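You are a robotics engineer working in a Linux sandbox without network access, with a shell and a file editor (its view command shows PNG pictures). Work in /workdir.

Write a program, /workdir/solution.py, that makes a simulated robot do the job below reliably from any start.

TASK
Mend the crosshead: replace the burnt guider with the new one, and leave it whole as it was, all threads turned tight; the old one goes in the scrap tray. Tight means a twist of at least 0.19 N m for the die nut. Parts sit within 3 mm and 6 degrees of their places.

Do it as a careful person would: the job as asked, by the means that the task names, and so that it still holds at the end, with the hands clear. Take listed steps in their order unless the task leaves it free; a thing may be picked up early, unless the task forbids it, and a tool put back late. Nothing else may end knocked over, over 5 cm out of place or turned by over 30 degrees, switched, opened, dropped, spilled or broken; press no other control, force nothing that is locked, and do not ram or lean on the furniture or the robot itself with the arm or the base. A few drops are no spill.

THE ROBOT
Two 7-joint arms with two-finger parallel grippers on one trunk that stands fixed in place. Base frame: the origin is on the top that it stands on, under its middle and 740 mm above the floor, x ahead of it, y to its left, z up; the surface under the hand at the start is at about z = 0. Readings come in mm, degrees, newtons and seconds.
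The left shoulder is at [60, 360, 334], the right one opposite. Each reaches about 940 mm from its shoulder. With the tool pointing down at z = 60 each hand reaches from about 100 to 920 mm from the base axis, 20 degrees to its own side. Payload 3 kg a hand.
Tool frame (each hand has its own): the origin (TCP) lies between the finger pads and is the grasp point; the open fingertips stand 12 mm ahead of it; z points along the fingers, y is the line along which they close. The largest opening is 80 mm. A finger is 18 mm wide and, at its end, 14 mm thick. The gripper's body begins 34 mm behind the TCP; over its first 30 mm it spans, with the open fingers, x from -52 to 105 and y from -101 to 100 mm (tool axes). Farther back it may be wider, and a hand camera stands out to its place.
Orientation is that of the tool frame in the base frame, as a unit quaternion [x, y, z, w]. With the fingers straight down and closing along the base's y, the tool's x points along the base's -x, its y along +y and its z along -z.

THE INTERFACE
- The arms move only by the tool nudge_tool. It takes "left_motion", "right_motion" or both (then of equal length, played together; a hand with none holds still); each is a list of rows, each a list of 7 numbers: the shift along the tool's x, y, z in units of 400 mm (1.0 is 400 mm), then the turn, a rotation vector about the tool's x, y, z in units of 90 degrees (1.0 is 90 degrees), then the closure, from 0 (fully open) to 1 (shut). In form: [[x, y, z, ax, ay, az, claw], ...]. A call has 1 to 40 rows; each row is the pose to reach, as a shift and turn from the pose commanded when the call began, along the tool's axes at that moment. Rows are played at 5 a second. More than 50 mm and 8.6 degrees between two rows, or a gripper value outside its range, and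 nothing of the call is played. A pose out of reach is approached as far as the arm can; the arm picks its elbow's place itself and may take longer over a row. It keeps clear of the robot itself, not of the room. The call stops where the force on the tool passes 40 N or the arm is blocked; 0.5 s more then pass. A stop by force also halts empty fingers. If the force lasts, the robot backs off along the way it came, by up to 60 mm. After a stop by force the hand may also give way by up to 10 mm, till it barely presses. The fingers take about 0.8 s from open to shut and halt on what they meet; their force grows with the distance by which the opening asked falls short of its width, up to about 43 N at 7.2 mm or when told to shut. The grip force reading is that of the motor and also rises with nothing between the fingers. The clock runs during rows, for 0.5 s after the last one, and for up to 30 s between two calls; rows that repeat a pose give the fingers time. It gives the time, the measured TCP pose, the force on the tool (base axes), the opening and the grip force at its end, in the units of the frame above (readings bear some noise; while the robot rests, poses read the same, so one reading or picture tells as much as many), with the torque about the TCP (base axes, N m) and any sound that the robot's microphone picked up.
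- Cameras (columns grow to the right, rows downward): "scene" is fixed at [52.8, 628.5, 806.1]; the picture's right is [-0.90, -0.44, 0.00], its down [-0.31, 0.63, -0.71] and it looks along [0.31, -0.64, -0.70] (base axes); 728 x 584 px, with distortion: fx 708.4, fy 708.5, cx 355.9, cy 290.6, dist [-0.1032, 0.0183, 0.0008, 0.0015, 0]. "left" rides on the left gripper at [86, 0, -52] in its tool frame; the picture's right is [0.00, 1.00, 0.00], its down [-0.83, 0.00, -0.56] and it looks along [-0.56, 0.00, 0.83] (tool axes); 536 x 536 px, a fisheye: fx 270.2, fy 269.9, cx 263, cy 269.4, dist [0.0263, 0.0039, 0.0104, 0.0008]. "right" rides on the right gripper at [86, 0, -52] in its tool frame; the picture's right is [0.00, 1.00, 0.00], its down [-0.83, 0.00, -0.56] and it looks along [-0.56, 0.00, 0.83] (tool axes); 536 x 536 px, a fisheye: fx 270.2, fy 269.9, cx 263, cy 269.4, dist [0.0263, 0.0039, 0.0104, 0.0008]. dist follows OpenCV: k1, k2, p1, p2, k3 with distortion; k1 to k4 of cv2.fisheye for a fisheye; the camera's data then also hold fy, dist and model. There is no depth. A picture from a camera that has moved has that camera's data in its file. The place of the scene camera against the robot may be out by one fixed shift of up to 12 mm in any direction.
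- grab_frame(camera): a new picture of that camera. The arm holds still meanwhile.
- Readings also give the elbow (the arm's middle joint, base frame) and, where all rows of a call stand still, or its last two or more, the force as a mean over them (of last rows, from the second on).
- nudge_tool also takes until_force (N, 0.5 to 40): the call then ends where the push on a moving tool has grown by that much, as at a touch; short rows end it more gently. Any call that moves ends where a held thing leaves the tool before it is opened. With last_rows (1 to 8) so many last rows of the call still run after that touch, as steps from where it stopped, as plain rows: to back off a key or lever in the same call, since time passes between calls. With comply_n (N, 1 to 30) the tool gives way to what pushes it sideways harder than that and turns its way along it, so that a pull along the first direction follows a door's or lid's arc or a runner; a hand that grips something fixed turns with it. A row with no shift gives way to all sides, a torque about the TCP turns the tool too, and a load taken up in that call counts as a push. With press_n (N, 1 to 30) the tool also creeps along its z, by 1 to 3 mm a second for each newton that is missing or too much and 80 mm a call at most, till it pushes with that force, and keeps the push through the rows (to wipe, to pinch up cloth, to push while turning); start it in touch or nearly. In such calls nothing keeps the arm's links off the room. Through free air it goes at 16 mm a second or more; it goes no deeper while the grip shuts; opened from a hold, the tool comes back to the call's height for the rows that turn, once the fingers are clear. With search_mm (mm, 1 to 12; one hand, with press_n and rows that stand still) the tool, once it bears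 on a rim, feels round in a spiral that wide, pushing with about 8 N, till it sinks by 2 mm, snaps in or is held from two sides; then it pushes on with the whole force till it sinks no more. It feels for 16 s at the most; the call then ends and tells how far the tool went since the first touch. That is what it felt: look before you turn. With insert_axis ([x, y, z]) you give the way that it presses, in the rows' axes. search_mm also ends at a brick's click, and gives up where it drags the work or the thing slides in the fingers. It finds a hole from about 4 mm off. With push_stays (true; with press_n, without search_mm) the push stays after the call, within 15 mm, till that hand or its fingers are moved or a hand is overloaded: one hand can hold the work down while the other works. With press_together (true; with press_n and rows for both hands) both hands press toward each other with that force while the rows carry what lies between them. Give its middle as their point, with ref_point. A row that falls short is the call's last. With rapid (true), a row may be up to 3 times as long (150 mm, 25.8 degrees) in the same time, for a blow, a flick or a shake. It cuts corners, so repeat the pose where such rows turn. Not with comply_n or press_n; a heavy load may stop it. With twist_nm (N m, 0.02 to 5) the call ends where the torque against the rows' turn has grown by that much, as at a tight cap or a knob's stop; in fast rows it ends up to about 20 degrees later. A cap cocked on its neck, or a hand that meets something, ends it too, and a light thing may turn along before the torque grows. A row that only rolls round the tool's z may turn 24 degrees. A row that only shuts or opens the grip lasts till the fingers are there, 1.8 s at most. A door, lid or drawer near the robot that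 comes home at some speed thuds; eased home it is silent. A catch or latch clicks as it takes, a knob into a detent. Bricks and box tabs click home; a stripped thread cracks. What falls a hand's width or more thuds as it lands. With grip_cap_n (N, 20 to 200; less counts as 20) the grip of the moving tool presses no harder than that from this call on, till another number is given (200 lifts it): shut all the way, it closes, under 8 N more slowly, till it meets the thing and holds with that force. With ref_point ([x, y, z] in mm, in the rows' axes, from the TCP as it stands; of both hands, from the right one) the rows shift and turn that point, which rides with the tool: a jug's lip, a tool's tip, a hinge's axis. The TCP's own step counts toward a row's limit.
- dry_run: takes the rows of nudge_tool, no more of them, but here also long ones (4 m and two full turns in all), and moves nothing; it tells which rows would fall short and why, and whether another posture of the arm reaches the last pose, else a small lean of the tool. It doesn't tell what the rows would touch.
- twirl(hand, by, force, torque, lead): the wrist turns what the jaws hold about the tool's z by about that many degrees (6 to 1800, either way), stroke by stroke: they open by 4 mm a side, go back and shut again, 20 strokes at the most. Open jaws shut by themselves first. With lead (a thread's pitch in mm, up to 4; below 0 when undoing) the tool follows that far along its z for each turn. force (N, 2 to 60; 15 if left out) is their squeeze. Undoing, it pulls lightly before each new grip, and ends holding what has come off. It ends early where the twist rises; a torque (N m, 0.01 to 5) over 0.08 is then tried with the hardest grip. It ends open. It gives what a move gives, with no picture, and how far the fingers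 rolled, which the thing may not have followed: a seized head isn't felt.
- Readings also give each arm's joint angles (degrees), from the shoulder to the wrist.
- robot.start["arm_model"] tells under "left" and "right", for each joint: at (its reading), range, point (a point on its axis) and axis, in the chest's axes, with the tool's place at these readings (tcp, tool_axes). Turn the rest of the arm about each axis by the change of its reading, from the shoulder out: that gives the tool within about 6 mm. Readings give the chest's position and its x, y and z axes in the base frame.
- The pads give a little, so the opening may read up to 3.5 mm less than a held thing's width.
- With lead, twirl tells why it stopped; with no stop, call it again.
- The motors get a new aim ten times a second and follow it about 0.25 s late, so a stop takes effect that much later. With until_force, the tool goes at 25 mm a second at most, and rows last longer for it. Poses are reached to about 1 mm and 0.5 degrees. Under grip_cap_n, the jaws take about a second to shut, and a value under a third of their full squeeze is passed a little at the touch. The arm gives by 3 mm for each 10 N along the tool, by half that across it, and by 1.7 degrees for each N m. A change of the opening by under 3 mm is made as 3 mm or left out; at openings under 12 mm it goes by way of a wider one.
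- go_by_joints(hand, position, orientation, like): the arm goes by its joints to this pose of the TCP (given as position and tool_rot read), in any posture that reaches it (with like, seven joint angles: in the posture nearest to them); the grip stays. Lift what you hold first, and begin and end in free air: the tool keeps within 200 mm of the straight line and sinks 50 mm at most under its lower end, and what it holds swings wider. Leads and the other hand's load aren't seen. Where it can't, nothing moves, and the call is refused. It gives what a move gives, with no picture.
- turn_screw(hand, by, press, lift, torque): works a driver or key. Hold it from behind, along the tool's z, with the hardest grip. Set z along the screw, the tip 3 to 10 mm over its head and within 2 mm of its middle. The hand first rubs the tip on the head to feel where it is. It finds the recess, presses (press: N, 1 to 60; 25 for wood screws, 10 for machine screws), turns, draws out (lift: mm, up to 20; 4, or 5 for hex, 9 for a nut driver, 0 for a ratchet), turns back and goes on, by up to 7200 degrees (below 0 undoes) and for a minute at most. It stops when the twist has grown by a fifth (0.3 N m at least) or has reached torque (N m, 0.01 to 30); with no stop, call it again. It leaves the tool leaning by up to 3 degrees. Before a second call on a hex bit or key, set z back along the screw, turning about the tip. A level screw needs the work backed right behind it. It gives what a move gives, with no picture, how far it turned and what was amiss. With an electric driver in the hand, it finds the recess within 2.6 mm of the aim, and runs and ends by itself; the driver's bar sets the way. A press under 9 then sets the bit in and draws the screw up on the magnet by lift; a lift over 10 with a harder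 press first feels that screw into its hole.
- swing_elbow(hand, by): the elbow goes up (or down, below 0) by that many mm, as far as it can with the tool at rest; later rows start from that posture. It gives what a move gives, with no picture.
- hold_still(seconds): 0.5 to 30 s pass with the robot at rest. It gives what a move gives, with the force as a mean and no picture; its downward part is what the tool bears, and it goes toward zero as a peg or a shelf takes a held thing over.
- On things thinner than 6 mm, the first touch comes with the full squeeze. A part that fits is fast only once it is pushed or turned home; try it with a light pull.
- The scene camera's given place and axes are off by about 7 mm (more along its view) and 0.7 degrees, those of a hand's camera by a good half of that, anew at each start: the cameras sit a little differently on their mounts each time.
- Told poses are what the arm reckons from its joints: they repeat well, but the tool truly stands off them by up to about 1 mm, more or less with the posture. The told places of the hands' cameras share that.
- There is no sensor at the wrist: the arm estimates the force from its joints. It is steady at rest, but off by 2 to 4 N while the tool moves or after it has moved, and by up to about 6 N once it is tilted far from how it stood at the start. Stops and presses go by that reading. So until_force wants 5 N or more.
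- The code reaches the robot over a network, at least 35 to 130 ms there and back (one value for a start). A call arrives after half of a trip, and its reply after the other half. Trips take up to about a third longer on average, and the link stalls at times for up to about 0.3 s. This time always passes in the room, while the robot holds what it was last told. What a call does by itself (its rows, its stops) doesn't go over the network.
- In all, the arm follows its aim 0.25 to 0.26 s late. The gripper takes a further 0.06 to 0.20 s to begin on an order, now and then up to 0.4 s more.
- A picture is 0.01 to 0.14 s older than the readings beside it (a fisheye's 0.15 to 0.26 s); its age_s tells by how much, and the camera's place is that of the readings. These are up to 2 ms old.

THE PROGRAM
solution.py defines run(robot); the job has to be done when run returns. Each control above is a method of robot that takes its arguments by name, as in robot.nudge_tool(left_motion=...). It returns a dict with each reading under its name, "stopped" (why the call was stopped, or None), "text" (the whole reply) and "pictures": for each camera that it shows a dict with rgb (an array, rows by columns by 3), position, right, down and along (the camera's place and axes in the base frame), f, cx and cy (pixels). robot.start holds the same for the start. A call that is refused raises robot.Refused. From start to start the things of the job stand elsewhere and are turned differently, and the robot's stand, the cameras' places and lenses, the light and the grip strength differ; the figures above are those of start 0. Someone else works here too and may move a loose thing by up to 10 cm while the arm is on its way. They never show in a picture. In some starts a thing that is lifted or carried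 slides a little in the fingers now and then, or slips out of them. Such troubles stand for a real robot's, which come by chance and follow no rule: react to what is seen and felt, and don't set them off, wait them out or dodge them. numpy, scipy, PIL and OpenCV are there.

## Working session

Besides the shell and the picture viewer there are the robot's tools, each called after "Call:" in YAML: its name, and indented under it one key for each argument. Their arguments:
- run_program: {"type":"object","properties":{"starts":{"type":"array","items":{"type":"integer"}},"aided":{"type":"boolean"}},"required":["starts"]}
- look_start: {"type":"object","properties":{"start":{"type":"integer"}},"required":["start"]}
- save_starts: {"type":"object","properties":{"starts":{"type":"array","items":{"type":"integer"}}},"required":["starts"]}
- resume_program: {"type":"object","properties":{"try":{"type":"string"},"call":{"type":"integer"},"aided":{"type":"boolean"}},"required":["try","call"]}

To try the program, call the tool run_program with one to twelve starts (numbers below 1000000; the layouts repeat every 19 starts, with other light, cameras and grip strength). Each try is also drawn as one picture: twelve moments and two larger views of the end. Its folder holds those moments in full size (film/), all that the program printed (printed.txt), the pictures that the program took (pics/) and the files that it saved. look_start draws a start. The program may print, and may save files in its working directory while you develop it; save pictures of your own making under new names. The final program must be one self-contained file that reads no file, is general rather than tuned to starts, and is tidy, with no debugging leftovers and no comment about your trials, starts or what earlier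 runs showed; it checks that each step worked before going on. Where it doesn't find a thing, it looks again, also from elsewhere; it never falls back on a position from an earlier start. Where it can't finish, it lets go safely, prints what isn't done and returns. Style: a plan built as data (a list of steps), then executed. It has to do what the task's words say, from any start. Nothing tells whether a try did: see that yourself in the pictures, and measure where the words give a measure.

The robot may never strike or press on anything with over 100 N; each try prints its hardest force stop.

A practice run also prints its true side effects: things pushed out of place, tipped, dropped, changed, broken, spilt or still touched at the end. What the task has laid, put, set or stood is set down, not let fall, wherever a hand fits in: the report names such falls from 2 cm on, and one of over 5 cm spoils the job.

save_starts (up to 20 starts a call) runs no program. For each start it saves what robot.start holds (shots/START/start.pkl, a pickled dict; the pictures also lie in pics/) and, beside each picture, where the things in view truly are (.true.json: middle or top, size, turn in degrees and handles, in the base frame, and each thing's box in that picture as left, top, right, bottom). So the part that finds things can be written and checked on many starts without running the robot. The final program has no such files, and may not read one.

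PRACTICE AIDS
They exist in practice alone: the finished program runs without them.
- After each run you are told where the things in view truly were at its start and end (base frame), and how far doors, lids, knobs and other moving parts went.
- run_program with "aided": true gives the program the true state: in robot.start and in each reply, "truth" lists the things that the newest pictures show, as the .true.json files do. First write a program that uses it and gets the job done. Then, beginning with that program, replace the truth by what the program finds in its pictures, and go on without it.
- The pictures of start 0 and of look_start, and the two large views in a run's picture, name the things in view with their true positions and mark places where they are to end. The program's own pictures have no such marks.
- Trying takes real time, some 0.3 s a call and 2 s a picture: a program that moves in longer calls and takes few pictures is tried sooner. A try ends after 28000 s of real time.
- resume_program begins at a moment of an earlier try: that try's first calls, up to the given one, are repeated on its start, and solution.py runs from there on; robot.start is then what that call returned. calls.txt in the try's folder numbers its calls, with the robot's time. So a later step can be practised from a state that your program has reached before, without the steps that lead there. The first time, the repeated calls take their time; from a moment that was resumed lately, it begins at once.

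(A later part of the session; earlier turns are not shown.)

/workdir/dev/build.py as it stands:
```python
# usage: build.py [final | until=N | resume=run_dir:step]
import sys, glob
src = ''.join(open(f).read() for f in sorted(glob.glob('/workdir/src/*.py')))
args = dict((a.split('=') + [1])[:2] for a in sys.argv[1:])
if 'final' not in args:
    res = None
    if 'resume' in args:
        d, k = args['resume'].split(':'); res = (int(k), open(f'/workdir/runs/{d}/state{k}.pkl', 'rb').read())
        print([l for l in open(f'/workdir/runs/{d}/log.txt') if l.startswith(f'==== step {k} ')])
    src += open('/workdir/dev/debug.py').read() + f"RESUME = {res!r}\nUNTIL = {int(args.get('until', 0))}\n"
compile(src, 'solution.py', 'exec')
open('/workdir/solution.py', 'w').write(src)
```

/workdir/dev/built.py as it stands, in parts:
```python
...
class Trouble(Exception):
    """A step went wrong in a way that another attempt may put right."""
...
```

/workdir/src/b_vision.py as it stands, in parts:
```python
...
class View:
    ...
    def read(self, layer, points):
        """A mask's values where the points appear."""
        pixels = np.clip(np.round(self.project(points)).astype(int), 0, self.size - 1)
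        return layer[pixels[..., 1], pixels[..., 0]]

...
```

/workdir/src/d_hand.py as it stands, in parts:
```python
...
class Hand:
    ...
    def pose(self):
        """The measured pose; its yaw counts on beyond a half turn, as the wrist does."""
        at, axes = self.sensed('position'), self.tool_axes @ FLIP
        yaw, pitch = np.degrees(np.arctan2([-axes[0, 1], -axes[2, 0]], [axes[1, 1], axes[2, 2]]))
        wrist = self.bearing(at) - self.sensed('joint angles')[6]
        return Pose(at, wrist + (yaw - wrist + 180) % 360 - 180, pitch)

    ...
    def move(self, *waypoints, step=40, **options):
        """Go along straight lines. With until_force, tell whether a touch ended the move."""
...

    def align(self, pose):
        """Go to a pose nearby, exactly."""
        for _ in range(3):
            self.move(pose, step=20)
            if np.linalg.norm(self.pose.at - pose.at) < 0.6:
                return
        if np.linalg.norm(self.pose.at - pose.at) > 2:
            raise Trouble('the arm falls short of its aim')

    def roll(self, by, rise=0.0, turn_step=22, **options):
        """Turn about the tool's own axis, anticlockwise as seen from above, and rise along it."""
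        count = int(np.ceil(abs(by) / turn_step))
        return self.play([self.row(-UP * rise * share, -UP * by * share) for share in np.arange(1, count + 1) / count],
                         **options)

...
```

```bash
cd /workdir && ls runs/012_start40 | head -80 | tr '\n' ' ' && cut -c1-210 runs/012_start40/log.txt | awk 'NR<32 || NR>62'| grep -v "n1  p" | head -230
```

```text
calls.txt film film.png fit06.jpg fit07.jpg fit08.jpg fit09.jpg fit10.jpg fit11.jpg fit12.jpg fit15.jpg fit16.jpg fit18.jpg fit19.jpg fit21.jpg fit22.jpg fit23.jpg fit24.jpg log.txt pics printed.txt solution.py state0.pkl state1.pkl state10.pkl state2.pkl state3.pkl state4.pkl state5.pkl state6.pkl state7.pkl state8.pkl state9.pkl view01.pkl view02.pkl view03.pkl view04.pkl view05.pkl view06.pkl view07.pkl view08.pkl view09.pkl view10.pkl view11.pkl view12.pkl view13.pkl view14.pkl view15.pkl view16.pkl view17.pkl view18.pkl view19.pkl view20.pkl view21.pkl view22.pkl view23.pkl view24.pkl       T new guider [260, 37, 25] y-115 t0; crosshead die [255, 150, 130] y-90 t0; pressure ring [255, 150, 139] y-90 t0; die nut [255, 150, 115] y-90 t0; leaflet [535, 230, 133] y-97 t0; scrap tray [328, -117, 
==== step 0 find the crosshead (after call 0, t 0.0)
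  #1 l t2.3 n8  p[299.3, 559.7, 399.8] y0 p-0.1 F[-0.2, -0.2, -0.8] Mz0.08 w79.9 f0.0 q7 -26.6  
  #2 r t4.1 n6  p[339.7, -119.7, 330.1] y-0 p14.8 F[1.1, -0.8, 1.7] Mz-0.03 w79.9 f0.0 q7 31.6  
  #3 picture 1
  #4 r t6.8 n9  p[339.9, 170.1, 330.1] y0 p15.2 F[-0.8, -0.7, 1.6] Mz0.05 w79.9 f0.0 q7 56.6  
  #5 picture 2
==== step 1 measure the crosshead (after call 5, t 6.8)
  #6 r t14.6 n29  p[258.9, 142.4, 205.6] y-137 p0.1 F[0.9, 0.1, 1.6] Mz-0.09 w79.9 f0.1 q7 -148.3  
  #7 picture 3
  #8 r t16.3 n5  p[259.2, 142.6, 205.7] y113 p-0.1 F[-0.6, 0.8, -1.5] Mz-0.09 w79.9 f0.0 q7 -40.1  
  #10 picture 4
  #11 r t18.8 n5  p[259.2, 142.6, 205.3] y3 p-0.3 F[0.2, 0.1, -0.1] Mz-0.01 w79.9 f0.2 q7 68.8  
  #13 picture 5
    fit_head  P([259. 143.   0.] y2 p0.0) [0. 0. 0. 0. 0. 0.] -> Fit([-3.6  7.4 -2.1  3.8  1.9 -6.5 -0.3 -0.3 -0.2] m0.71) [ 3.8  1.9 -6.5 -0.3 -0.3 -0.2]
    find_slab   red  -> P([ 328.9 -117.6    0. ] y-90 p0.0) 0.79
    find_slab   white  -> P([206.5 -47.6   0. ] y-90 p0.0) 0.74
    find_part  new guider   -> P([260.7  37.3   0. ] y0 p0.0) 0.67
==== step 2 unscrew the die nut (after call 13, t 19.6)
  #14 r t26.2 n2  p[254.7, 150.6, 189.0] y4 p0.3 F[1.6, 0.0, -0.1] Mz0.07 w72.0 f0.1 q7 68.6  
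  #15 picture 6
       fit sight_head Fit([-0.2 -0.3] m0.87)
    sight_head   -> P([255.2 150.1   0. ] y-0 p0.0)
  #16 r t27.4 n2  p[255.7, 149.9, 189.1] y4 p-0.3 F[1.1, 0.2, -0.5] Mz0.03 w72.0 f0.0 q7 69.4  
  #17 r t30.5 n3 {'until_force': 8} p[255.0, 149.7, 129.4] y4 p-0.0 F[-0.5, 0.6, 1.2] Mz0.11 w72.0 f0.0 q7 71.8  
  #18 r t32.2 n1 {'grip_cap_n': 200} p[255.0, 149.4, 129.4] y4 p-0.0 F[0.0, 0.1, 0.6] Mz0.01 w51.8 f37.3 q7 71.8  
  #19 r t34.8 n10  p[255.2, 149.8, 130.8] y-136 p-0.2 F[-0.1, -1.1, 0.5] Mz-0.04 w51.8 f37.2 q7 -129.9  
  #21 r t38.4 n10  p[255.2, 150.4, 130.1] y3 p0.1 F[1.2, 0.3, 1.7] Mz-0.01 w61.9 f0.0 q7 71.4  
    choose_grasp  die nut P([255.4 150.4  87. ] y-0 p0.0) -> G(P([255.4 150.4 137. ] y120 p0.0) o80 held P([  0.   0. -50.] y0 p-0.0))
  #49 r t90.1 n15  p[256.0, 151.1, 191.8] y120 p-0.1 F[0.2, 0.6, -0.2] Mz0.03 w79.7 f0.0 q7 -40.6  
  #50 picture 7
       fit sight_head Fit([ 0.5 -0.5] m0.69)
    sight_head   -> P([256.  149.9   0. ] y-0 p0.0)
  #51 r t91.2 n2  p[255.7, 149.5, 191.3] y120 p0.3 F[0.0, 0.9, -0.1] Mz-0.04 w79.7 f0.0 q7 -40.1  
  #52 r t92.2 n2  p[256.4, 150.2, 192.5] y120 p-0.2 F[0.1, 2.4, -1.2] Mz0.02 w79.7 f0.1 q7 -41.0  
  #53 r t93.2 n2  p[255.7, 149.2, 191.8] y120 p-0.2 F[0.6, 2.3, 0.4] Mz-0.03 w79.7 f0.0 q7 -40.9  
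  #54 r t96.1 n3 {'until_force': 8} p[256.3, 150.5, 136.4] y120 p0.3 F[0.3, 0.6, 1.1] Mz0.06 w79.7 f0.0 q7 -34.3  
  #55 r t98.0 n1 {'grip_cap_n': 200} p[254.9, 150.1, 136.2] y120 p0.3 F[-1.7, -0.6, 0.6] Mz-0.01 w51.6 f36.5 q7 -34.5  
  #56 r t100.4 n9  p[256.1, 149.9, 212.3] y120 p0.3 F[1.0, -0.6, -5.7] Mz-0.07 w51.6 f37.1 q7 -42.0  
      T die nut [256, 150, 199] y11 t0
    placing  [480. -60.   0.] -> P([480. -60.  50.] y90 p0.0)
  #58 r t104.2 n15  p[479.5, -60.3, 135.9] y90 p0.1 F[0.0, -0.7, -4.3] Mz0.03 w51.6 f37.1 q7 -45.8  
      T die nut [480, -60, 122] y-19 t0
  #59 picture 8
      T die carrier [255, 150, 103] y-90 t0
       fit sight_load Fit([ 0.7 -0.3  1.  -0.9] m0.74)
    sight_load   -> None
    is_bare   [480. -60.   0.] -> True
  #60 r t105.7 n4  p[480.4, -60.2, 73.4] y90 p0.9 F[-0.4, 1.8, -2.8] Mz0.08 w51.6 f36.9 q7 -39.0  
      T die nut [481, -61, 60] y-19 t1
  #61 r t107.7 n2 {'until_force': 6} p[479.5, -61.1, 49.7] y90 p0.9 F[-1.5, -0.5, -0.6] Mz0.05 w51.6 f37.6 q7 -37.1 stopped in row 2 (right hand): the force on the tool changed by as much as was asked; the comm
      T die nut [480, -61, 36] y-19 t0
  #63 r t109.9 n3  p[478.9, -61.2, 98.0] y90 p0.9 F[0.6, 0.0, -0.3] Mz-0.08 w65.5 f0.0 q7 -41.1  
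==== step 4 take off the carrier with the die and the ring (after call 63, t 109.9)
>> take  die pack
    choose_grasp  die pack P([255.4 150.4  85. ] y-0 p0.0) -> G(P([255.4 150.4 115.5] y105 p0.0) o66 held P([  0.    0.  -30.5] y0 p0.0))
  #65 r t114.3 n17  p[255.9, 150.4, 179.8] y105 p-0.0 F[-1.4, 0.7, 1.4] Mz0.0 w65.5 f0.1 q7 -25.3  
  #66 picture 9
       fit sight_head Fit([ 0.3 -0.2] m0.81)
    sight_head   -> P([255.7 150.2   0. ] y-0 p0.0)
  #67 r t115.4 n2  p[255.9, 150.4, 179.7] y105 p-0.0 F[-1.4, 0.7, 1.4] Mz0.0 w65.5 f0.0 q7 -25.2  
  #68 r t118.8 n3 {'until_force': 8} p[255.8, 150.1, 115.3] y105 p0.2 F[1.0, -0.5, 0.5] Mz0.13 w65.5 f0.0 q7 -18.5  
  #69 r t120.5 n1 {'grip_cap_n': 200} p[255.3, 150.1, 115.4] y105 p0.2 F[-0.4, -0.3, 0.3] Mz0.12 w37.7 f37.7 q7 -18.4  
  #70 r t122.4 n7  p[256.3, 150.4, 169.4] y105 p-0.0 F[0.2, 0.2, -3.2] Mz-0.1 w37.7 f37.5 q7 -24.2  
      T die carrier [256, 151, 157] y-90 t1; crosshead die [256, 150, 184] y-90 t1; pressure ring [256, 150, 193] y-90 t1
    placing  [220. 300.   0.] -> None
    placing  [280. 320.   0.] -> P([280.  320.   30.5] y225 p-0.0)
  #72 r t127.2 n19  p[279.5, 319.7, 116.5] y-135 p0.1 F[-0.4, 0.9, -3.8] Mz-0.04 w37.7 f36.9 q7 -130.9  
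      T die carrier [279, 320, 104] y30 t1; crosshead die [279, 320, 131] y30 t1; pressure ring [279, 320, 140] y30 t1
  #73 picture 10
       fit sight_load Fit([ 0.4 -0.6  0.6 -0.1] m0.72)
    sight_load   -> None
    is_bare   [280. 320.   0.] -> True
  #74 r t128.7 n4  p[280.7, 320.0, 54.9] y-135 p0.0 F[-0.2, 0.4, -3.6] Mz0.13 w37.7 f36.8 q7 -129.3  
      T die carrier [281, 320, 42] y30 t1; crosshead die [281, 321, 69] y30 t1; pressure ring [281, 321, 78] y30 t1
  #75 r t130.7 n2 {'until_force': 6} p[280.9, 319.8, 30.6] y-135 p0.3 F[-0.8, -0.2, -4.0] Mz0.05 w37.7 f37.1 q7 -129.4 stopped in row 2 (right hand): the force on the tool changed by as much as was asked; the c
      T die carrier [281, 320, 18] y30 t0; crosshead die [281, 320, 45] y30 t0; pressure ring [281, 320, 54] y30 t0
  #77 r t133.0 n4  p[281.0, 319.5, 97.6] y-135 p0.6 F[0.2, -1.3, 0.4] Mz-0.03 w51.6 f0.1 q7 -130.2  
==== step 5 put the burnt guider in the scrap tray (after call 77, t 133.0)
>> take  burnt guider
    choose_grasp  burnt guider P([255.4 150.4  74. ] y-0 p0.0) -> G(P([255.4 150.4 104. ] y120 p0.0) o46 held P([  0.   0. -30.] y0 p-0.0))
  #79 r t137.5 n17  p[255.3, 150.4, 155.9] y120 p0.3 F[-0.4, 0.3, 0.7] Mz0.02 w45.6 f0.2 q7 -36.5  
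  #80 picture 11
      T burnt guider [255, 150, 99] y-90 t0
       fit sight_head Fit([ 0.3 -0.4] m0.64)
    sight_head   -> P([255.7 150.    0. ] y-0 p0.0)
  #81 r t138.7 n2  p[255.5, 150.5, 156.0] y120 p-0.3 F[-0.6, 0.7, 0.5] Mz0.08 w45.6 f0.0 q7 -37.0  
  #82 r t141.5 n3 {'until_force': 8} p[256.2, 149.8, 104.4] y120 p0.2 F[1.1, -1.4, 0.9] Mz0.03 w45.6 f0.1 q7 -31.9  
  #83 r t142.7 n1 {'grip_cap_n': 200} p[255.8, 149.6, 104.4] y120 p0.2 F[-0.8, -2.1, 2.0] Mz0.05 w17.0 f36.4 q7 -32.0  
  #84 r t144.5 n6  p[255.9, 149.1, 135.0] y120 p0.2 F[-0.3, -1.9, -1.8] Mz-0.17 w16.8 f37.0 q7 -34.8  
      T burnt guider [255, 150, 130] y-91 t1
    placing  [ 328.9 -117.6    4. ] -> P([ 328.9 -117.6   34. ] y150 p0.0)
  #86 r t146.8 n8  p[328.2, -117.7, 144.0] y150 p0.2 F[1.0, 0.6, -0.3] Mz-0.01 w16.8 f37.0 q7 -118.6  
      T burnt guider [328, -117, 138] y-61 t1
  #87 picture 12
       fit sight_load Fit([ 0.3 -1.   0.3 -3.3] m0.76)
    sight_load   -> None
    find_slab   red  -> P([ 325.4 -117.6    0. ] y-89 p0.0) 0.66
  #88 r t148.7 n5  p[324.7, -117.7, 59.4] y150 p-0.2 F[0.1, -0.4, 0.7] Mz0.06 w16.8 f36.8 q7 -85.6  
      T burnt guider [325, -117, 54] y-60 t1
  #89 r t150.6 n2 {'until_force': 6} p[325.0, -117.0, 35.0] y150 p-0.1 F[0.2, 0.5, 2.2] Mz-0.01 w16.8 f36.9 q7 -76.6 stopped in row 2 (right hand): the force on the tool changed by as much as was asked; the com
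      T burnt guider [325, -116, 29] y-61 t1
  #91 r t153.2 n4  p[324.7, -117.2, 97.7] y150 p-0.1 F[1.3, -0.5, -1.4] Mz-0.04 w31.9 f0.0 q7 -107.3  
  #92 picture 13
    find_part  burnt guider   -> P([ 323.7 -115.8    4. ] y-0 p0.0) 0.80
==== step 6 fit the new guider (after call 92, t 153.2)
>> take  new guider
    choose_grasp  new guider P([260.7  37.3   0. ] y0 p0.0) -> G(P([260.7  37.3  30. ] y90 p0.0) o46 held P([  0.   0. -30.] y0 p0.0))
  #94 r t157.7 n13  p[260.8, 37.2, 99.2] y90 p-0.2 F[1.1, -1.6, -0.3] Mz0.02 w45.8 f0.0 q7 -11.5  
  #95 picture 14
    find_part  new guider   -> P([260.3  38.6   0. ] y0 p0.0) 0.66
  #96 r t159.1 n2  p[261.1, 38.8, 99.0] y90 p-0.2 F[1.0, -1.4, 0.7] Mz-0.06 w45.8 f0.0 q7 -11.3  
  #97 r t160.0 n2  p[260.0, 38.0, 99.0] y90 p0.2 F[1.0, 0.2, 0.0] Mz-0.08 w45.8 f0.0 q7 -10.6  
  #98 r t161.1 n2  p[259.7, 38.8, 99.0] y90 p0.1 F[-0.5, -0.1, -0.3] Mz0.11 w45.8 f0.1 q7 -11.7  
  #99 r t164.6 n3 {'until_force': 8} p[260.6, 38.9, 30.0] y90 p-0.2 F[0.6, -0.6, 0.8] Mz0.13 w45.8 f0.0 q7 1.3  
  #100 r t165.8 n1 {'grip_cap_n': 200} p[260.6, 38.8, 29.9] y90 p-0.2 F[0.5, -0.6, 0.4] Mz0.18 w17.0 f36.6 q7 1.3  
  #101 r t167.4 n5  p[260.4, 39.1, 115.9] y90 p-0.0 F[2.7, -0.3, -1.5] Mz-0.02 w17.0 f36.9 q7 -14.4  
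      T new guider [261, 37, 111] y-115 t0
    placing  [255.4 150.4  74. ] -> P([255.4 150.4 104. ] y105 p0.0)
  #103 r t169.3 n6  p[255.8, 150.7, 134.4] y105 p-0.2 F[0.8, -0.6, 0.6] Mz-0.03 w17.0 f36.7 q7 -17.5  
      T new guider [256, 149, 130] y-101 t1
  #104 picture 15
       fit sight_load Fit([-1.1 -0.2  0.5 -1.1] m0.61)
    sight_load   -> None
       fit sight_head Fit([ 0.1 -0.6] m0.65)
    sight_head   -> P([255.5 149.8   0. ] y-0 p0.0)
  #105 r t170.4 n2  p[255.0, 150.4, 127.3] y105 p1.0 F[-0.2, 0.4, 0.2] Mz0.02 w17.0 f36.8 q7 -16.9  
      T new guider [255, 148, 123] y-100 t1
  #106 r t171.9 n2 {'until_force': 7} p[255.0, 150.5, 114.6] y105 p1.0 F[-0.4, -0.7, 1.8] Mz0.11 w17.0 f36.9 q7 -15.8 stopped in row 1 (right hand): the force on the tool changed by as much as was asked; the co
      T new guider [256, 149, 110] y-100 t2
  #107 r t175.9 n2 {'press_n': 10, 'search_mm': 3} p[254.3, 152.5, 103.3] y105 p0.9 F[0.7, -1.3, 3.4] Mz-0.05 w17.0 f36.7 q7 -14.5 stopped in row 2 (right hand): it sank and bears again, or is held from two sid
      T new guider [255, 151, 99] y-101 t2
      T new guider [255, 150, 99] y-101 t0
  #109 r t178.1 n3  p[253.9, 152.4, 151.1] y105 p0.8 F[-0.7, -1.6, -0.7] Mz-0.06 w31.9 f0.2 q7 -18.9  
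  #110 picture 16
       fit sight_head Fit([-0.2 -0. ] m0.68)
    sight_head   -> P([255.2 150.3   0. ] y-0 p0.0)
       fit height_on_head Fit([-0.4 -0.   0.2] m0.64)
       fit height_on_head Fit([-0.4 -0.   0.1] m0.63)
       fit height_on_head Fit([-0.2 -0.   5.4] m0.36)
    height_on_head  new guider  -> 0.16
==== step 7 fit the carrier with the die and the ring (after call 110, t 178.1)
>> take  die pack
    choose_grasp  die pack P([280.3 320.1   0. ] y225 p0.0) -> G(P([280.3 320.1  30.5] y225 p0.0) o66 held P([  0.    0.  -30.5] y0 p0.0))
  #112 r t183.0 n19  p[279.9, 320.3, 98.1] y-135 p0.1 F[0.1, -0.8, -0.3] Mz0.02 w66.0 f0.0 q7 -128.8  
  #113 picture 17
    find_part  die pack   -> P([281. 320.   0.] y225 p0.0) 0.75
  #114 r t184.9 n2  p[281.8, 320.3, 98.2] y-135 p-0.3 F[-0.8, -0.6, -0.5] Mz-0.01 w66.0 f0.2 q7 -129.4  
  #115 r t185.9 n2  p[280.9, 319.9, 98.6] y-135 p0.3 F[-0.7, -0.6, -2.5] Mz-0.01 w66.0 f0.2 q7 -128.4  
  #116 r t189.4 n3 {'until_force': 8} p[280.6, 319.6, 30.3] y-135 p-0.2 F[-0.5, -1.8, -1.6] Mz0.06 w66.0 f0.1 q7 -128.4  
  #117 r t191.1 n1 {'grip_cap_n': 200} p[280.7, 319.6, 30.3] y-135 p-0.2 F[-0.5, -1.8, -1.5] Mz0.01 w37.7 f37.3 q7 -128.4  
  #118 r t192.7 n5  p[280.7, 319.3, 116.1] y-135 p-0.2 F[1.2, -0.8, -2.2] Mz-0.07 w37.7 f37.2 q7 -129.7  
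      T die carrier [281, 320, 104] y30 t0; crosshead die [281, 320, 131] y30 t0; pressure ring [281, 319, 139] y30 t0
    placing  [255.4 150.4  85. ] -> P([255.4 150.4 115.5] y120 p0.0)
  #120 r t197.0 n18  p[255.7, 150.1, 169.0] y120 p0.3 F[-0.9, 0.6, -2.8] Mz-0.05 w37.7 f37.3 q7 -34.4  
      T die carrier [256, 150, 157] y-75 t1; crosshead die [255, 150, 184] y-75 t1; pressure ring [255, 150, 192] y-75 t1
  #121 picture 18
       fit sight_load Fit([ 2.2 -0.3  0.8  0.5] m0.74)
    sight_load   -> None
       fit sight_head Fit([-0.1 -0.1] m0.68)
    sight_head   -> P([255.3 150.3   0. ] y-0 p0.0)
  #122 r t198.1 n2  p[255.3, 148.5, 161.7] y120 p-0.7 F[-0.5, 1.4, -2.0] Mz0.08 w37.7 f37.2 q7 -34.7  
      T die carrier [255, 148, 150] y-75 t1; crosshead die [255, 148, 177] y-75 t1; pressure ring [255, 148, 185] y-75 t1
  #123 r t199.1 n2  p[256.1, 148.6, 161.5] y120 p-0.7 F[-0.5, -0.1, -2.4] Mz0.11 w37.7 f37.2 q7 -34.7  
  #124 r t201.9 n3 {'until_force': 7} p[255.2, 149.2, 115.1] y120 p-0.9 F[0.6, 0.0, -2.8] Mz0.04 w37.7 f37.0 q7 -30.2 stopped in row 3 (right hand): the force on the tool changed by as much as was asked; the co
      T die carrier [255, 150, 103] y-75 t0; crosshead die [255, 150, 130] y-75 t0; pressure ring [255, 149, 139] y-75 t0
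  #126 r t204.3 n4  p[255.0, 149.3, 174.6] y120 p-0.9 F[-0.9, 0.0, -1.8] Mz-0.11 w51.6 f0.1 q7 -36.2  
  #127 picture 19
       fit sight_head Fit([ 0.3 -0.1] m0.75)
    sight_head   -> P([255.7 150.2   0. ] y-0 p0.0)
       fit height_on_head Fit([-0.2 -0.   0.4] m0.61)
       fit height_on_head Fit([-0.3  0.2  0.5] m0.62)
       fit height_on_head Fit([-0.1 -0.1  8.2] m0.39)
    height_on_head  die pack  -> 0.48
==== step 8 put on the die nut (after call 127, t 204.3)
>> take  die nut
    choose_grasp  die nut P([479.8 -60.3   0. ] y90 p0.0) -> G(P([479.8 -60.3  50. ] y90 p0.0) o80 held P([  0.   0. -50.] y0 p0.0))
  #129 r t208.9 n17  p[479.0, -60.4, 97.6] y90 p-0.1 F[-0.1, 0.7, -0.2] Mz-0.02 w79.7 f0.1 q7 -37.9  
  #130 picture 20
    find_part  die nut   -> P([479.6 -60.9   0. ] y90 p0.0) 0.74
  #131 r t210.9 n2  p[480.8, -60.9, 97.8] y90 p-0.1 F[-0.7, 0.2, 0.0] Mz0.02 w79.7 f0.1 q7 -38.1  
  #132 r t211.9 n2  p[479.0, -60.5, 97.9] y90 p-0.1 F[-0.5, -0.1, 0.3] Mz-0.04 w79.7 f0.1 q7 -37.9  
  #133 r t212.9 n2  p[479.9, -61.3, 96.7] y90 p0.2 F[-1.0, 0.3, -0.6] Mz0.05 w79.7 f0.2 q7 -38.1  
  #134 r t215.5 n3 {'until_force': 8} p[479.7, -60.8, 50.9] y90 p-0.2 F[2.0, -0.2, -0.6] Mz-0.03 w79.7 f0.0 q7 -32.4  
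  #135 r t217.2 n1 {'grip_cap_n': 200} p[479.5, -60.7, 50.6] y90 p-0.1 F[1.1, -0.9, -2.1] Mz0.06 w51.6 f37.3 q7 -32.2  
  #136 r t218.8 n5  p[479.1, -60.7, 135.5] y90 p0.2 F[-0.7, -0.3, -4.4] Mz-0.05 w51.6 f37.0 q7 -41.4  
      T die nut [479, -62, 121] y-19 t0
    placing  [255.4 150.4  87. ] -> P([255.4 150.4 137. ] y105 p0.0)
  #138 r t222.6 n15  p[255.6, 150.1, 212.4] y105 p-0.2 F[0.8, -0.2, -3.0] Mz0.12 w51.6 f37.3 q7 -24.9  
      T die nut [256, 150, 198] y-4 t0
  #139 picture 21
       fit sight_load Fit([-0.  -0.3 -0.1 -0.6] m0.68)
    sight_load   -> None
       fit sight_head Fit([ 0.1 -0.5] m0.75)
    sight_head   -> P([255.5 149.9   0. ] y-0 p0.0)
  #140 r t223.8 n2  p[255.4, 149.7, 204.9] y105 p0.5 F[0.7, -0.8, -4.4] Mz-0.05 w51.6 f37.0 q7 -23.9  
      T die nut [255, 149, 190] y-4 t1
  #141 r t227.5 n3 {'until_force': 7} p[255.2, 150.2, 137.8] y105 p0.3 F[0.6, -0.7, -2.8] Mz0.13 w51.6 f36.9 q7 -16.0 stopped in row 3 (right hand): the force on the tool changed by as much as was asked; the co
      T die nut [255, 150, 123] y-4 t0
  #143 r t229.8 n3  p[254.8, 150.0, 185.3] y105 p0.3 F[1.2, -1.0, -0.8] Mz-0.04 w65.5 f0.0 q7 -20.9  
  #144 picture 22
       fit sight_head Fit([ 0.4 -0.4] m0.84)
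    sight_head   -> P([255.9 150.    0. ] y-0 p0.0)
       fit height_on_head Fit([-0.3  0.6 -0.1] m0.72)
       fit height_on_head Fit([-0.3  0.6 -0.1] m0.73)
       fit height_on_head Fit([-0.3  0.3  5.9] m0.42)
    height_on_head  die nut  -> -0.12
==== step 9 tighten the die nut (after call 144, t 229.8)
  #145 r t233.8 n16  p[255.6, 151.0, 197.4] y-136 p0.2 F[1.1, -1.5, -0.6] Mz-0.02 w71.5 f0.0 q7 -127.4  
  #146 picture 23
       fit sight_head Fit([-0.1  0.4] m0.77)
    sight_head   -> P([255.4 150.8   0. ] y-0 p0.0)
  #147 r t234.9 n2  p[255.4, 150.4, 197.5] y-136 p-0.0 F[0.1, -0.1, 1.3] Mz0.05 w71.5 f0.0 q7 -127.7  
  #148 r t238.3 n3 {'until_force': 8} p[255.6, 150.3, 136.8] y-136 p-0.0 F[1.2, 1.1, 0.2] Mz0.07 w71.5 f0.0 q7 -123.6  
  #149 r t240.4 n1 {'grip_cap_n': 26} p[255.7, 150.3, 136.9] y-136 p-0.1 F[2.3, -4.2, 2.3] Mz0.17 w51.8 f22.3 q7 -123.4  
  #150 r t243.0 n10 {'twist_nm': 0.35} p[254.5, 149.6, 135.2] y4 p0.1 F[-4.0, -9.5, 2.0] Mz-0.09 w51.8 f22.2 q7 74.5  
  #152 r t247.1 n10  p[254.7, 150.8, 136.3] y-135 p0.1 F[1.0, 0.9, -0.4] Mz-0.06 w61.9 f0.1 q7 -124.8  
  #154 r t251.4 n10 {'twist_nm': 0.35} p[254.3, 149.5, 134.8] y4 p-0.2 F[-3.6, -6.7, 1.1] Mz0.06 w51.8 f22.1 q7 74.3  
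      T die nut [255, 150, 120] y-83 t0
  #156 r t255.9 n10  p[255.4, 150.3, 134.7] y-136 p0.1 F[0.2, -0.6, -1.0] Mz-0.11 w61.9 f0.0 q7 -125.5  
  #158 r t260.3 n10 {'twist_nm': 0.35} p[254.4, 149.4, 133.2] y4 p-0.1 F[-4.4, -7.7, 0.6] Mz0.01 w51.8 f22.1 q7 74.0  
  #160 r t264.6 n11  p[255.5, 150.8, 132.9] y-136 p0.2 F[0.1, -0.1, -0.2] Mz0.05 w61.9 f0.1 q7 -126.6  
  #162 r t269.1 n10 {'twist_nm': 0.35} p[253.9, 149.4, 131.8] y4 p0.0 F[-3.2, -5.4, -0.8] Mz-0.11 w51.8 f22.1 q7 72.9  
  #164 r t273.0 n10  p[255.1, 150.7, 132.3] y-135 p-0.0 F[0.0, 0.0, -0.8] Mz0.06 w61.9 f0.0 q7 -127.8  
  #166 r t277.8 n10 {'twist_nm': 0.35} p[254.4, 149.6, 130.8] y4 p0.1 F[-1.7, -9.2, 1.5] Mz0.07 w51.8 f22.1 q7 72.3  
  #168 r t281.7 n10  p[255.5, 150.5, 131.2] y-136 p0.0 F[0.0, 0.0, 0.2] Mz-0.12 w61.9 f0.1 q7 -127.9  
  #170 r t286.1 n10 {'twist_nm': 0.35} p[254.3, 149.6, 129.6] y4 p0.1 F[0.7, -6.9, 2.1] Mz0.09 w51.8 f22.3 q7 72.3  
      T die nut [255, 150, 115] y118 t0
  #172 r t290.3 n11  p[255.6, 150.5, 130.6] y-135 p0.1 F[-1.2, -0.1, -0.4] Mz-0.04 w61.9 f0.1 q7 -128.4  
  #174 r t297.7 n28 {'twist_nm': 0.3} p[255.2, 148.8, 129.2] y110 p0.1 F[2.2, 0.3, -0.8] Mz-0.35 w51.8 f21.7 q7 -25.9 stopped in row 15 (right hand): the torque grew by the amount asked; the commanded pose is n
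```

View /workdir/runs/012_start40/film.png

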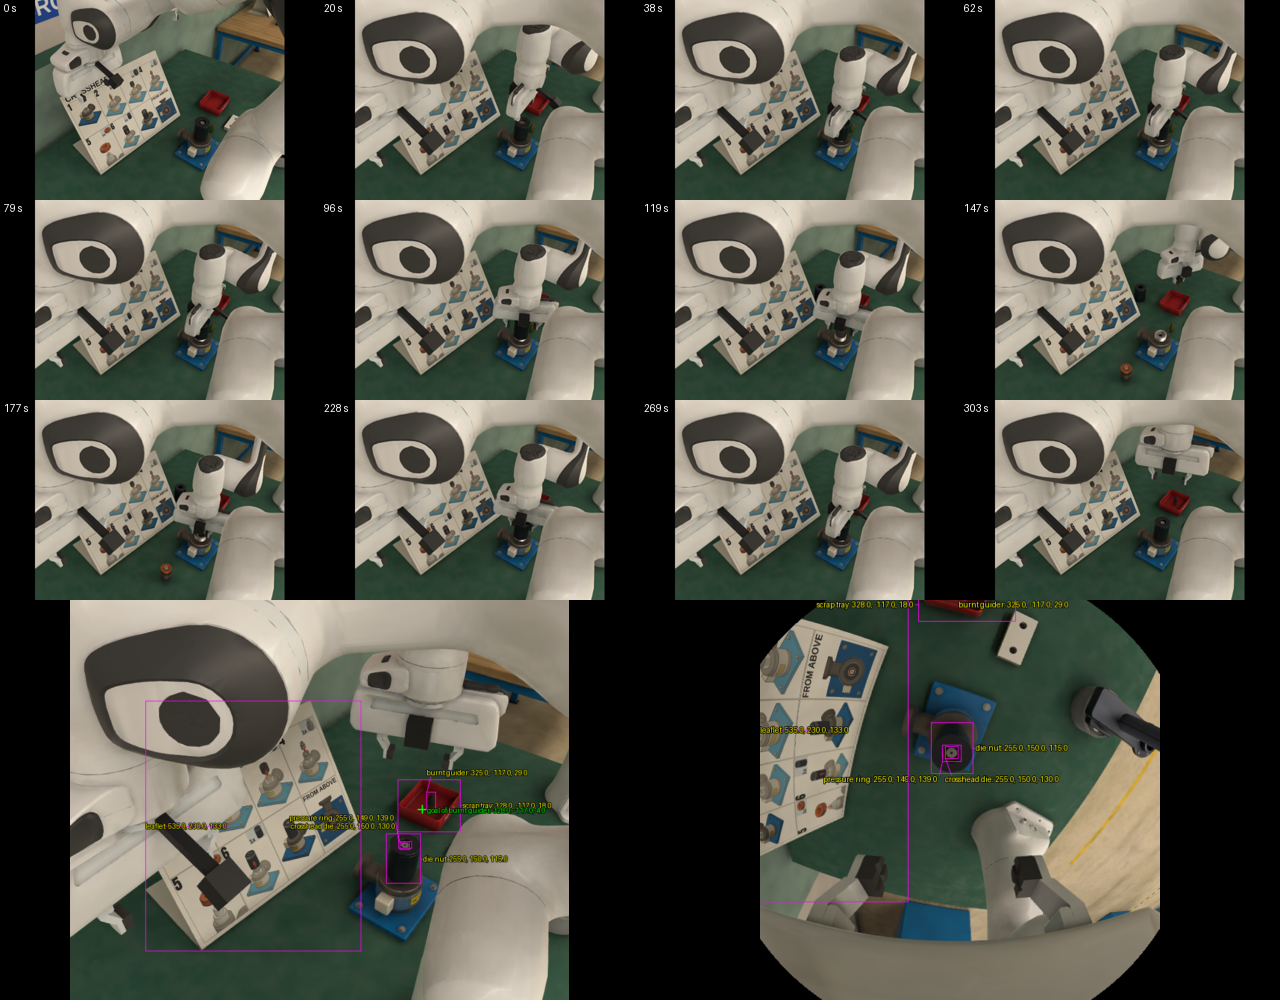

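```bash
cd /workdir && tail -14 runs/012_start40/log.txt | cut -c1-200 && python - <<'EOF'
s = open('/workdir/src/d_hand.py').read()
old = s[s.index('    def align('):s.index('    def roll(')]
new = '''    def align(self, pose):
        """Go to a pose nearby and make sure that the arm has reached it."""
        for _ in range(3):
            self.move(pose, step=20)
            if np.linalg.norm(self.pose.at - pose.at) < 1.2:
                return
        if np.linalg.norm(self.pose.at - pose.at) > 2.5:
            raise Trouble('the arm falls short of its aim')

'''
s = s.replace(old, new)
open('/workdir/src/d_hand.py','w').write(s)
EOF
python dev/build.py
```

```text
  #175 r t298.6 n2  p[255.2, 148.8, 129.2] y110 p0.1 F[1.7, 0.0, -0.9] Mz0.37 w51.8 f21.5 q7 -25.5  
  #176 r t299.8 n1  p[255.2, 148.8, 129.1] y109 p0.1 F[1.2, -0.1, -0.7] Mz-0.11 w71.8 f0.1 q7 -24.7  
  #177 r t301.0 n3  p[255.1, 148.5, 193.5] y109 p0.1 F[-0.2, 0.1, 0.6] Mz-0.15 w71.8 f0.0 q7 -30.5  
  #178 picture 24
       fit sight_head Fit([-0.1 -0.5] m0.78)
    sight_head   -> P([255.4 149.9   0. ] y-0 p0.0)
       fit height_on_head Fit([-0.1  0.6 -0.3] m0.70)
       fit height_on_head Fit([-0.1  0.6 -0.3] m0.71)
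       fit height_on_head Fit([-0.   0.4  3.5] m0.45)
    height_on_head  die nut  -> -0.27
==== step 10 withdraw (after call 178, t 301.0)
  #179 r t302.8 n5  p[254.9, 149.1, 330.5] y109 p0.2 F[0.6, 0.0, -0.8] Mz-0.15 w71.8 f0.0 q7 -39.7  
!! The crosshead is mended.
!! cpu 15 calls 179 pics 24
```

Call:
run_program:
  starts: [38,39,41,44,45,47,48,49,50,53,54,55]
  aided: true

```text
start 38: the program ran to its end; ended at 164 s after 97 calls; force stops 0; side effects: xh tip is still touched; picture: runs/013_start38/film.png
truly, at the start (base frame, mm): new guider middle [219.0, 127.0, 25.0], turned 142.0 degrees; crosshead die middle [305.0, 150.0, 130.0], turned -90.0 degrees; pressure ring middle [305.0, 150.0, 139.0], turned -90.0 degrees; die nut middle [305.0, 150.0, 115.0], turned -90.0 degrees; scrap top [362.0, -37.0, 4.0], turned 131.0 degrees; leaflet middle [614.0, 115.0, 133.0], turned -91.0 degrees; scrap tray middle [362.0, -37.0, 18.0], turned 131.0 degrees
truly, at the end (base frame, mm): new guider middle [219.0, 127.0, 111.0], turned 142.0 degrees; die carrier middle [261.0, 301.0, 18.0], turned 60.0 degrees; crosshead die middle [261.0, 301.0, 45.0], turned 60.0 degrees; pressure ring middle [261.0, 301.0, 54.0], turned 60.0 degrees; die nut middle [141.0, -18.0, 36.0], turned 40.0 degrees; burnt guider middle [364.0, -39.0, 29.0], turned -120.0 degrees; scrap top [362.0, -37.0, 4.0], turned 131.0 degrees; scrap tray middle [362.0, -37.0, 18.0], turned 131.0 degrees; leaflet middle [614.0, 115.0, 133.0], turned -91.0 degrees
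Stopped: the new guider cannot be brought to its seat as it is held. Not done: fit the new guider; fit the carrier with the die and the ring; put on the die nut; tighten the die nut; withdraw.
cpu 13 calls 97 pics 14

start 39: the program ran to its end; ended at 180 s after 116 calls; force stops 3, the hardest at 45 N; side effects: none; picture: runs/013_start39/film.png
truly, at the start (base frame, mm): new guider middle [302.0, 85.0, 9.0], turned -82.0 degrees; crosshead die middle [205.0, 150.0, 130.0], turned -90.0 degrees; pressure ring middle [205.0, 150.0, 139.0], turned -90.0 degrees; die nut middle [205.0, 150.0, 115.0], turned -90.0 degrees; scrap top [284.0, -112.0, 4.0], turned -93.0 degrees; leaflet middle [459.0, 51.0, 133.0], turned -88.0 degrees; scrap tray middle [284.0, -112.0, 18.0], turned -93.0 degrees
truly, at the end (base frame, mm): new guider middle [302.0, 85.0, 9.0], turned -82.0 degrees; die carrier middle [400.0, -241.0, 18.0], turned -150.0 degrees; crosshead die middle [400.0, -241.0, 45.0], turned -150.0 degrees; pressure ring middle [400.0, -241.0, 54.0], turned -150.0 degrees; die nut middle [279.0, 320.0, 36.0], turned -22.0 degrees; burnt guider middle [283.0, -113.0, 29.0], turned 179.0 degrees; scrap top [284.0, -112.0, 4.0], turned -93.0 degrees; scrap tray middle [284.0, -112.0, 18.0], turned -93.0 degrees; leaflet middle [459.0, 51.0, 133.0], turned -88.0 degrees
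Trying again: the die nut has left the fingers.
Trying again: the arm was stopped: stopped in row 6 (right hand): the force on the tool passed its limit at 40 N (the readings are from after the stop); the commanded pose is now the measured one.
Trying again: the arm was stopped: stopped in row 2 (right hand): the force on the tool passed its limit at 45 N (the readings are from after the stop); the commanded pose is now the measured one.
Trying again: the die nut has left the fingers.
Stopped: the new guider cannot be gripped where it is. Not done: fit the new guider; fit the carrier with the die and the ring; put on the die nut; tighten the die nut; withdraw.
cpu 13 calls 116 pics 17

start 41: the program ran to its end; ended at 312 s after 179 calls; force stops 0; side effects: none; picture: runs/013_start41/film.png
truly, at the start (base frame, mm): new guider middle [155.0, -39.0, 25.0], turned 104.0 degrees; crosshead die middle [255.0, 50.0, 130.0], turned -90.0 degrees; pressure ring middle [255.0, 50.0, 139.0], turned -90.0 degrees; die nut middle [255.0, 50.0, 115.0], turned -90.0 degrees; scrap top [311.0, -203.0, 4.0], turned 82.0 degrees; leaflet middle [552.0, 125.0, 133.0], turned -83.0 degrees
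truly, at the end (base frame, mm): crosshead die middle [255.0, 49.0, 130.0], turned -89.0 degrees; pressure ring middle [255.0, 49.0, 139.0], turned -88.0 degrees; die nut middle [255.0, 50.0, 115.0], turned 16.0 degrees; burnt guider middle [312.0, -204.0, 29.0], turned -60.0 degrees; scrap top [311.0, -203.0, 4.0], turned 82.0 degrees; leaflet middle [552.0, 125.0, 133.0], turned -83.0 degrees; scrap tray middle [311.0, -203.0, 18.0], turned 82.0 degrees
Trying again: the die pack does not go down on its seat.
The crosshead is mended.
cpu 16 calls 179 pics 25

start 44: the program ran to its end; ended at 315 s after 174 calls; force stops 1, the hardest at 40 N; side effects: none; picture: runs/013_start44/film.png
truly, at the start (base frame, mm): new guider middle [270.0, -140.0, 25.0], turned 21.0 degrees; crosshead die middle [255.0, 100.0, 130.0], turned -90.0 degrees; pressure ring middle [255.0, 100.0, 139.0], turned -90.0 degrees; die nut middle [255.0, 100.0, 115.0], turned -90.0 degrees; scrap top [358.0, -43.0, 4.0], turned -158.0 degrees; leaflet middle [591.0, 107.0, 133.0], turned -87.0 degrees; scrap tray middle [358.0, -43.0, 18.0], turned -158.0 degrees
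truly, at the end (base frame, mm): new guider middle [255.0, 100.0, 99.0], turned 111.0 degrees; crosshead die middle [255.0, 99.0, 130.0], turned -90.0 degrees; pressure ring middle [255.0, 99.0, 139.0], turned -91.0 degrees; die nut middle [255.0, 100.0, 115.0], turned 7.0 degrees; burnt guider middle [356.0, -44.0, 29.0], turned -121.0 degrees; scrap top [358.0, -43.0, 4.0], turned -158.0 degrees; scrap tray middle [358.0, -43.0, 18.0], turned -158.0 degrees; leaflet middle [591.0, 107.0, 133.0], turned -87.0 degrees
The crosshead is mended.
cpu 16 calls 174 pics 24

start 45: the program ran to its end; ended at 160 s after 97 calls; force stops 0; side effects: xh tip is still touched; picture: runs/013_start45/film.png
truly, at the start (base frame, mm): new guider middle [193.0, 61.0, 25.0], turned 117.0 degrees; crosshead die middle [205.0, 150.0, 130.0], turned -90.0 degrees; pressure ring middle [205.0, 150.0, 139.0], turned -90.0 degrees; die nut middle [205.0, 150.0, 115.0], turned -90.0 degrees; scrap top [300.0, -116.0, 4.0], turned -59.0 degrees; leaflet middle [415.0, 261.0, 133.0], turned -73.0 degrees; scrap tray middle [300.0, -116.0, 18.0], turned -59.0 degrees
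truly, at the end (base frame, mm): new guider middle [194.0, 61.0, 111.0], turned 117.0 degrees; die carrier middle [439.0, -201.0, 18.0], turned -131.0 degrees; pressure ring middle [439.0, -202.0, 54.0], turned -132.0 degrees; die nut middle [438.0, -41.0, 36.0], turned -18.0 degrees; scrap tray middle [300.0, -116.0, 18.0], turned -59.0 degrees; leaflet middle [415.0, 261.0, 133.0], turned -73.0 degrees
Stopped: the new guider cannot be brought to its seat as it is held. Not done: fit the new guider; fit the carrier with the die and the ring; put on the die nut; tighten the die nut; withdraw.
cpu 12 calls 97 pics 14

start 47: the program ran to its end; ended at 171 s after 97 calls; force stops 0; side effects: xh tip is still touched; picture: runs/013_start47/film.png
truly, at the start (base frame, mm): new guider middle [343.0, 72.0, 25.0], turned -161.0 degrees; crosshead die middle [255.0, 200.0, 130.0], turned -90.0 degrees; pressure ring middle [255.0, 200.0, 139.0], turned -90.0 degrees; die nut middle [255.0, 200.0, 115.0], turned -90.0 degrees; scrap top [89.0, 122.0, 4.0], turned 12.0 degrees; leaflet middle [545.0, 186.0, 133.0], turned -107.0 degrees
truly, at the end (base frame, mm): new guider middle [344.0, 71.0, 110.0], turned -161.0 degrees; die carrier middle [479.0, -101.0, 18.0], turned -135.0 degrees; crosshead die middle [479.0, -101.0, 45.0], turned -135.0 degrees; pressure ring middle [479.0, -101.0, 54.0], turned -135.0 degrees; die nut middle [319.0, -81.0, 36.0], turned -18.0 degrees; burnt guider middle [83.0, 121.0, 29.0], turned -1.0 degrees; scrap top [89.0, 122.0, 4.0], turned 12.0 degrees; leaflet middle [545.0, 186.0, 133.0], turned -107.0 degrees; scrap tray middle [89.0, 122.0, 18.0], turned 12.0 degrees
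Stopped: the new guider cannot be brought to its seat as it is held. Not done: fit the new guider; fit the carrier with the die and the ring; put on the die nut; tighten the die nut; withdraw.
cpu 13 calls 97 pics 14

start 48: the program ran to its end; ended at 214 s after 130 calls; force stops 0; side effects: none; picture: runs/013_start48/film.png
truly, at the start (base frame, mm): new guider middle [453.0, 121.0, 25.0], turned 0.0 degrees; crosshead die middle [305.0, 150.0, 130.0], turned -90.0 degrees; pressure ring middle [305.0, 150.0, 139.0], turned -90.0 degrees; die nut middle [305.0, 150.0, 115.0], turned -90.0 degrees; scrap top [415.0, -111.0, 4.0], turned 102.0 degrees; leaflet middle [626.0, 35.0, 133.0], turned -95.0 degrees; scrap tray middle [415.0, -111.0, 18.0], turned 102.0 degrees
truly, at the end (base frame, mm): new guider middle [305.0, 150.0, 99.0], turned -60.0 degrees; die carrier middle [305.0, 150.0, 103.0], turned -90.0 degrees; crosshead die middle [305.0, 150.0, 130.0], turned -90.0 degrees; pressure ring middle [305.0, 149.0, 139.0], turned -90.0 degrees; die nut middle [159.0, 38.0, 36.0], turned -65.0 degrees; burnt guider middle [415.0, -111.0, 29.0], turned -150.0 degrees; scrap top [415.0, -111.0, 4.0], turned 102.0 degrees; scrap tray middle [415.0, -111.0, 18.0], turned 102.0 degrees
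Stopped: the die nut cannot be gripped where it is. Not done: put on the die nut; tighten the die nut; withdraw.
cpu 18 calls 130 pics 23

start 49: the program ran to its end; ended at 173 s after 105 calls; force stops 0; side effects: none; picture: runs/013_start49/film.png
truly, at the start (base frame, mm): new guider middle [359.0, -11.0, 9.0], turned 1.0 degrees; crosshead die middle [305.0, 100.0, 130.0], turned -90.0 degrees; pressure ring middle [305.0, 100.0, 139.0], turned -90.0 degrees; die nut middle [305.0, 100.0, 115.0], turned -90.0 degrees; scrap top [172.0, -68.0, 4.0], turned -85.0 degrees; leaflet middle [629.0, 16.0, 133.0], turned -93.0 degrees
truly, at the end (base frame, mm): new guider middle [305.0, 100.0, 99.0], turned -33.0 degrees; crosshead die middle [280.0, 260.0, 45.0], turned 60.0 degrees; pressure ring middle [279.0, 260.0, 54.0], turned 60.0 degrees; die nut middle [160.0, 140.0, 36.0], turned -79.0 degrees; burnt guider middle [172.0, -68.0, 29.0], turned -45.0 degrees; scrap top [172.0, -68.0, 4.0], turned -85.0 degrees; scrap tray middle [172.0, -68.0, 18.0], turned -85.0 degrees; leaflet middle [629.0, 16.0, 133.0], turned -93.0 degrees
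Stopped: the new guider does not sit in its place. Not done: fit the new guider; fit the carrier with the die and the ring; put on the die nut; tighten the die nut; withdraw.
cpu 12 calls 105 pics 16

start 50: the program ran to its end; ended at 500 s after 306 calls; force stops 0; side effects: none; picture: runs/013_start50/film.png
truly, at the start (base frame, mm): new guider middle [186.0, 153.0, 25.0], turned 48.0 degrees; crosshead die middle [255.0, 200.0, 130.0], turned -90.0 degrees; pressure ring middle [255.0, 200.0, 139.0], turned -90.0 degrees; die nut middle [255.0, 200.0, 115.0], turned -90.0 degrees; scrap top [330.0, -11.0, 4.0], turned -66.0 degrees; leaflet middle [579.0, 154.0, 133.0], turned -100.0 degrees; scrap tray middle [330.0, -11.0, 18.0], turned -66.0 degrees
truly, at the end (base frame, mm): new guider middle [186.0, 153.0, 25.0], turned 48.0 degrees; die carrier middle [440.0, -122.0, 18.0], turned -133.0 degrees; crosshead die middle [440.0, -122.0, 45.0], turned -133.0 degrees; pressure ring middle [440.0, -122.0, 54.0], turned -133.0 degrees; die nut middle [401.0, 139.0, 36.0], turned 56.0 degrees; burnt guider middle [330.0, -11.0, 29.0], turned -150.0 degrees; scrap top [330.0, -11.0, 4.0], turned -66.0 degrees; scrap tray middle [330.0, -11.0, 18.0], turned -66.0 degrees; leaflet middle [579.0, 154.0, 133.0], turned -100.0 degrees
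Trying again: the new guider is not where it seemed to be.
Trying again: the new guider is not where it seemed to be.
Trying again: the new guider is not where it seemed to be.
Trying again: the new guider is not where it seemed to be.
Trying again: the new guider is not where it seemed to be.
Trying again: the new guider is not where it seemed to be.
Stopped: the new guider is not where it seemed to be. Not done: fit the new guider; fit the carrier with the die and the ring; put on the die nut; tighten the die nut; withdraw.
cpu 78 calls 306 pics 101

start 53: the program ran to its end; ended at 180 s after 127 calls; force stops 0; side effects: xh tip is still touched; picture: runs/013_start53/film.png
truly, at the start (base frame, mm): new guider middle [146.0, -116.0, 25.0], turned -142.0 degrees; crosshead die middle [255.0, 0.0, 130.0], turned -90.0 degrees; pressure ring middle [255.0, 0.0, 139.0], turned -90.0 degrees; die nut middle [255.0, 0.0, 115.0], turned -90.0 degrees; scrap top [322.0, -249.0, 4.0], turned -89.0 degrees; leaflet middle [560.0, -79.0, 133.0], turned -100.0 degrees; scrap tray middle [322.0, -249.0, 18.0], turned -89.0 degrees
truly, at the end (base frame, mm): new guider middle [145.0, -116.0, 109.0], turned -140.0 degrees; die carrier middle [400.0, 99.0, 18.0], turned 47.0 degrees; crosshead die middle [400.0, 99.0, 45.0], turned 47.0 degrees; pressure ring middle [400.0, 99.0, 54.0], turned 47.0 degrees; die nut middle [261.0, 158.0, 36.0], turned 15.0 degrees; burnt guider middle [337.0, -247.0, 29.0], turned 165.0 degrees; scrap top [322.0, -249.0, 4.0], turned -89.0 degrees; scrap tray middle [322.0, -249.0, 18.0], turned -89.0 degrees; leaflet middle [560.0, -79.0, 133.0], turned -100.0 degrees
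Stopped: the new guider cannot be brought to its seat as it is held. Not done: fit the new guider; fit the carrier with the die and the ring; put on the die nut; tighten the die nut; withdraw.
cpu 12 calls 127 pics 14

start 54: the program ran to its end; ended at 150 s after 92 calls; force stops 0; side effects: none; picture: runs/013_start54/film.png
truly, at the start (base frame, mm): new guider middle [99.0, -186.0, 25.0], turned 130.0 degrees; crosshead die middle [255.0, 50.0, 130.0], turned -90.0 degrees; pressure ring middle [255.0, 50.0, 139.0], turned -90.0 degrees; die nut middle [255.0, 50.0, 115.0], turned -90.0 degrees; scrap top [287.0, -119.0, 4.0], turned 108.0 degrees; leaflet middle [516.0, 142.0, 133.0], turned -98.0 degrees
truly, at the end (base frame, mm): die carrier middle [441.0, -141.0, 18.0], turned -105.0 degrees; crosshead die middle [441.0, -141.0, 45.0], turned -105.0 degrees; pressure ring middle [440.0, -141.0, 54.0], turned -105.0 degrees; die nut middle [262.0, 220.0, 36.0], turned 57.0 degrees; burnt guider middle [287.0, -119.0, 29.0], turned -151.0 degrees; scrap top [287.0, -119.0, 4.0], turned 108.0 degrees; scrap tray middle [287.0, -119.0, 18.0], turned 108.0 degrees; leaflet middle [516.0, 142.0, 133.0], turned -98.0 degrees
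Stopped: the new guider cannot be gripped where it is. Not done: fit the new guider; fit the carrier with the die and the ring; put on the die nut; tighten the die nut; withdraw.
cpu 12 calls 92 pics 13

start 55: the program ran to its end; ended at 279 s after 173 calls; force stops 0; side effects: none; picture: runs/013_start55/film.png
truly, at the start (base frame, mm): new guider middle [201.0, 114.0, 25.0], turned -10.0 degrees; crosshead die middle [255.0, 200.0, 130.0], turned -90.0 degrees; pressure ring middle [255.0, 200.0, 139.0], turned -90.0 degrees; die nut middle [255.0, 200.0, 115.0], turned -90.0 degrees; scrap top [307.0, 7.0, 4.0], turned -3.0 degrees; leaflet middle [568.0, 259.0, 133.0], turned -94.0 degrees
truly, at the end (base frame, mm): new guider middle [255.0, 200.0, 99.0], turned 50.0 degrees; crosshead die middle [255.0, 200.0, 130.0], turned -90.0 degrees; pressure ring middle [255.0, 200.0, 139.0], turned -90.0 degrees; die nut middle [255.0, 200.0, 115.0], turned 11.0 degrees; burnt guider middle [306.0, 6.0, 29.0], turned -135.0 degrees; scrap top [307.0, 7.0, 4.0], turned -3.0 degrees; scrap tray middle [307.0, 7.0, 18.0], turned -3.0 degrees; leaflet middle [568.0, 259.0, 133.0], turned -94.0 degrees
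The crosshead is mended.
cpu 16 calls 173 pics 24
```

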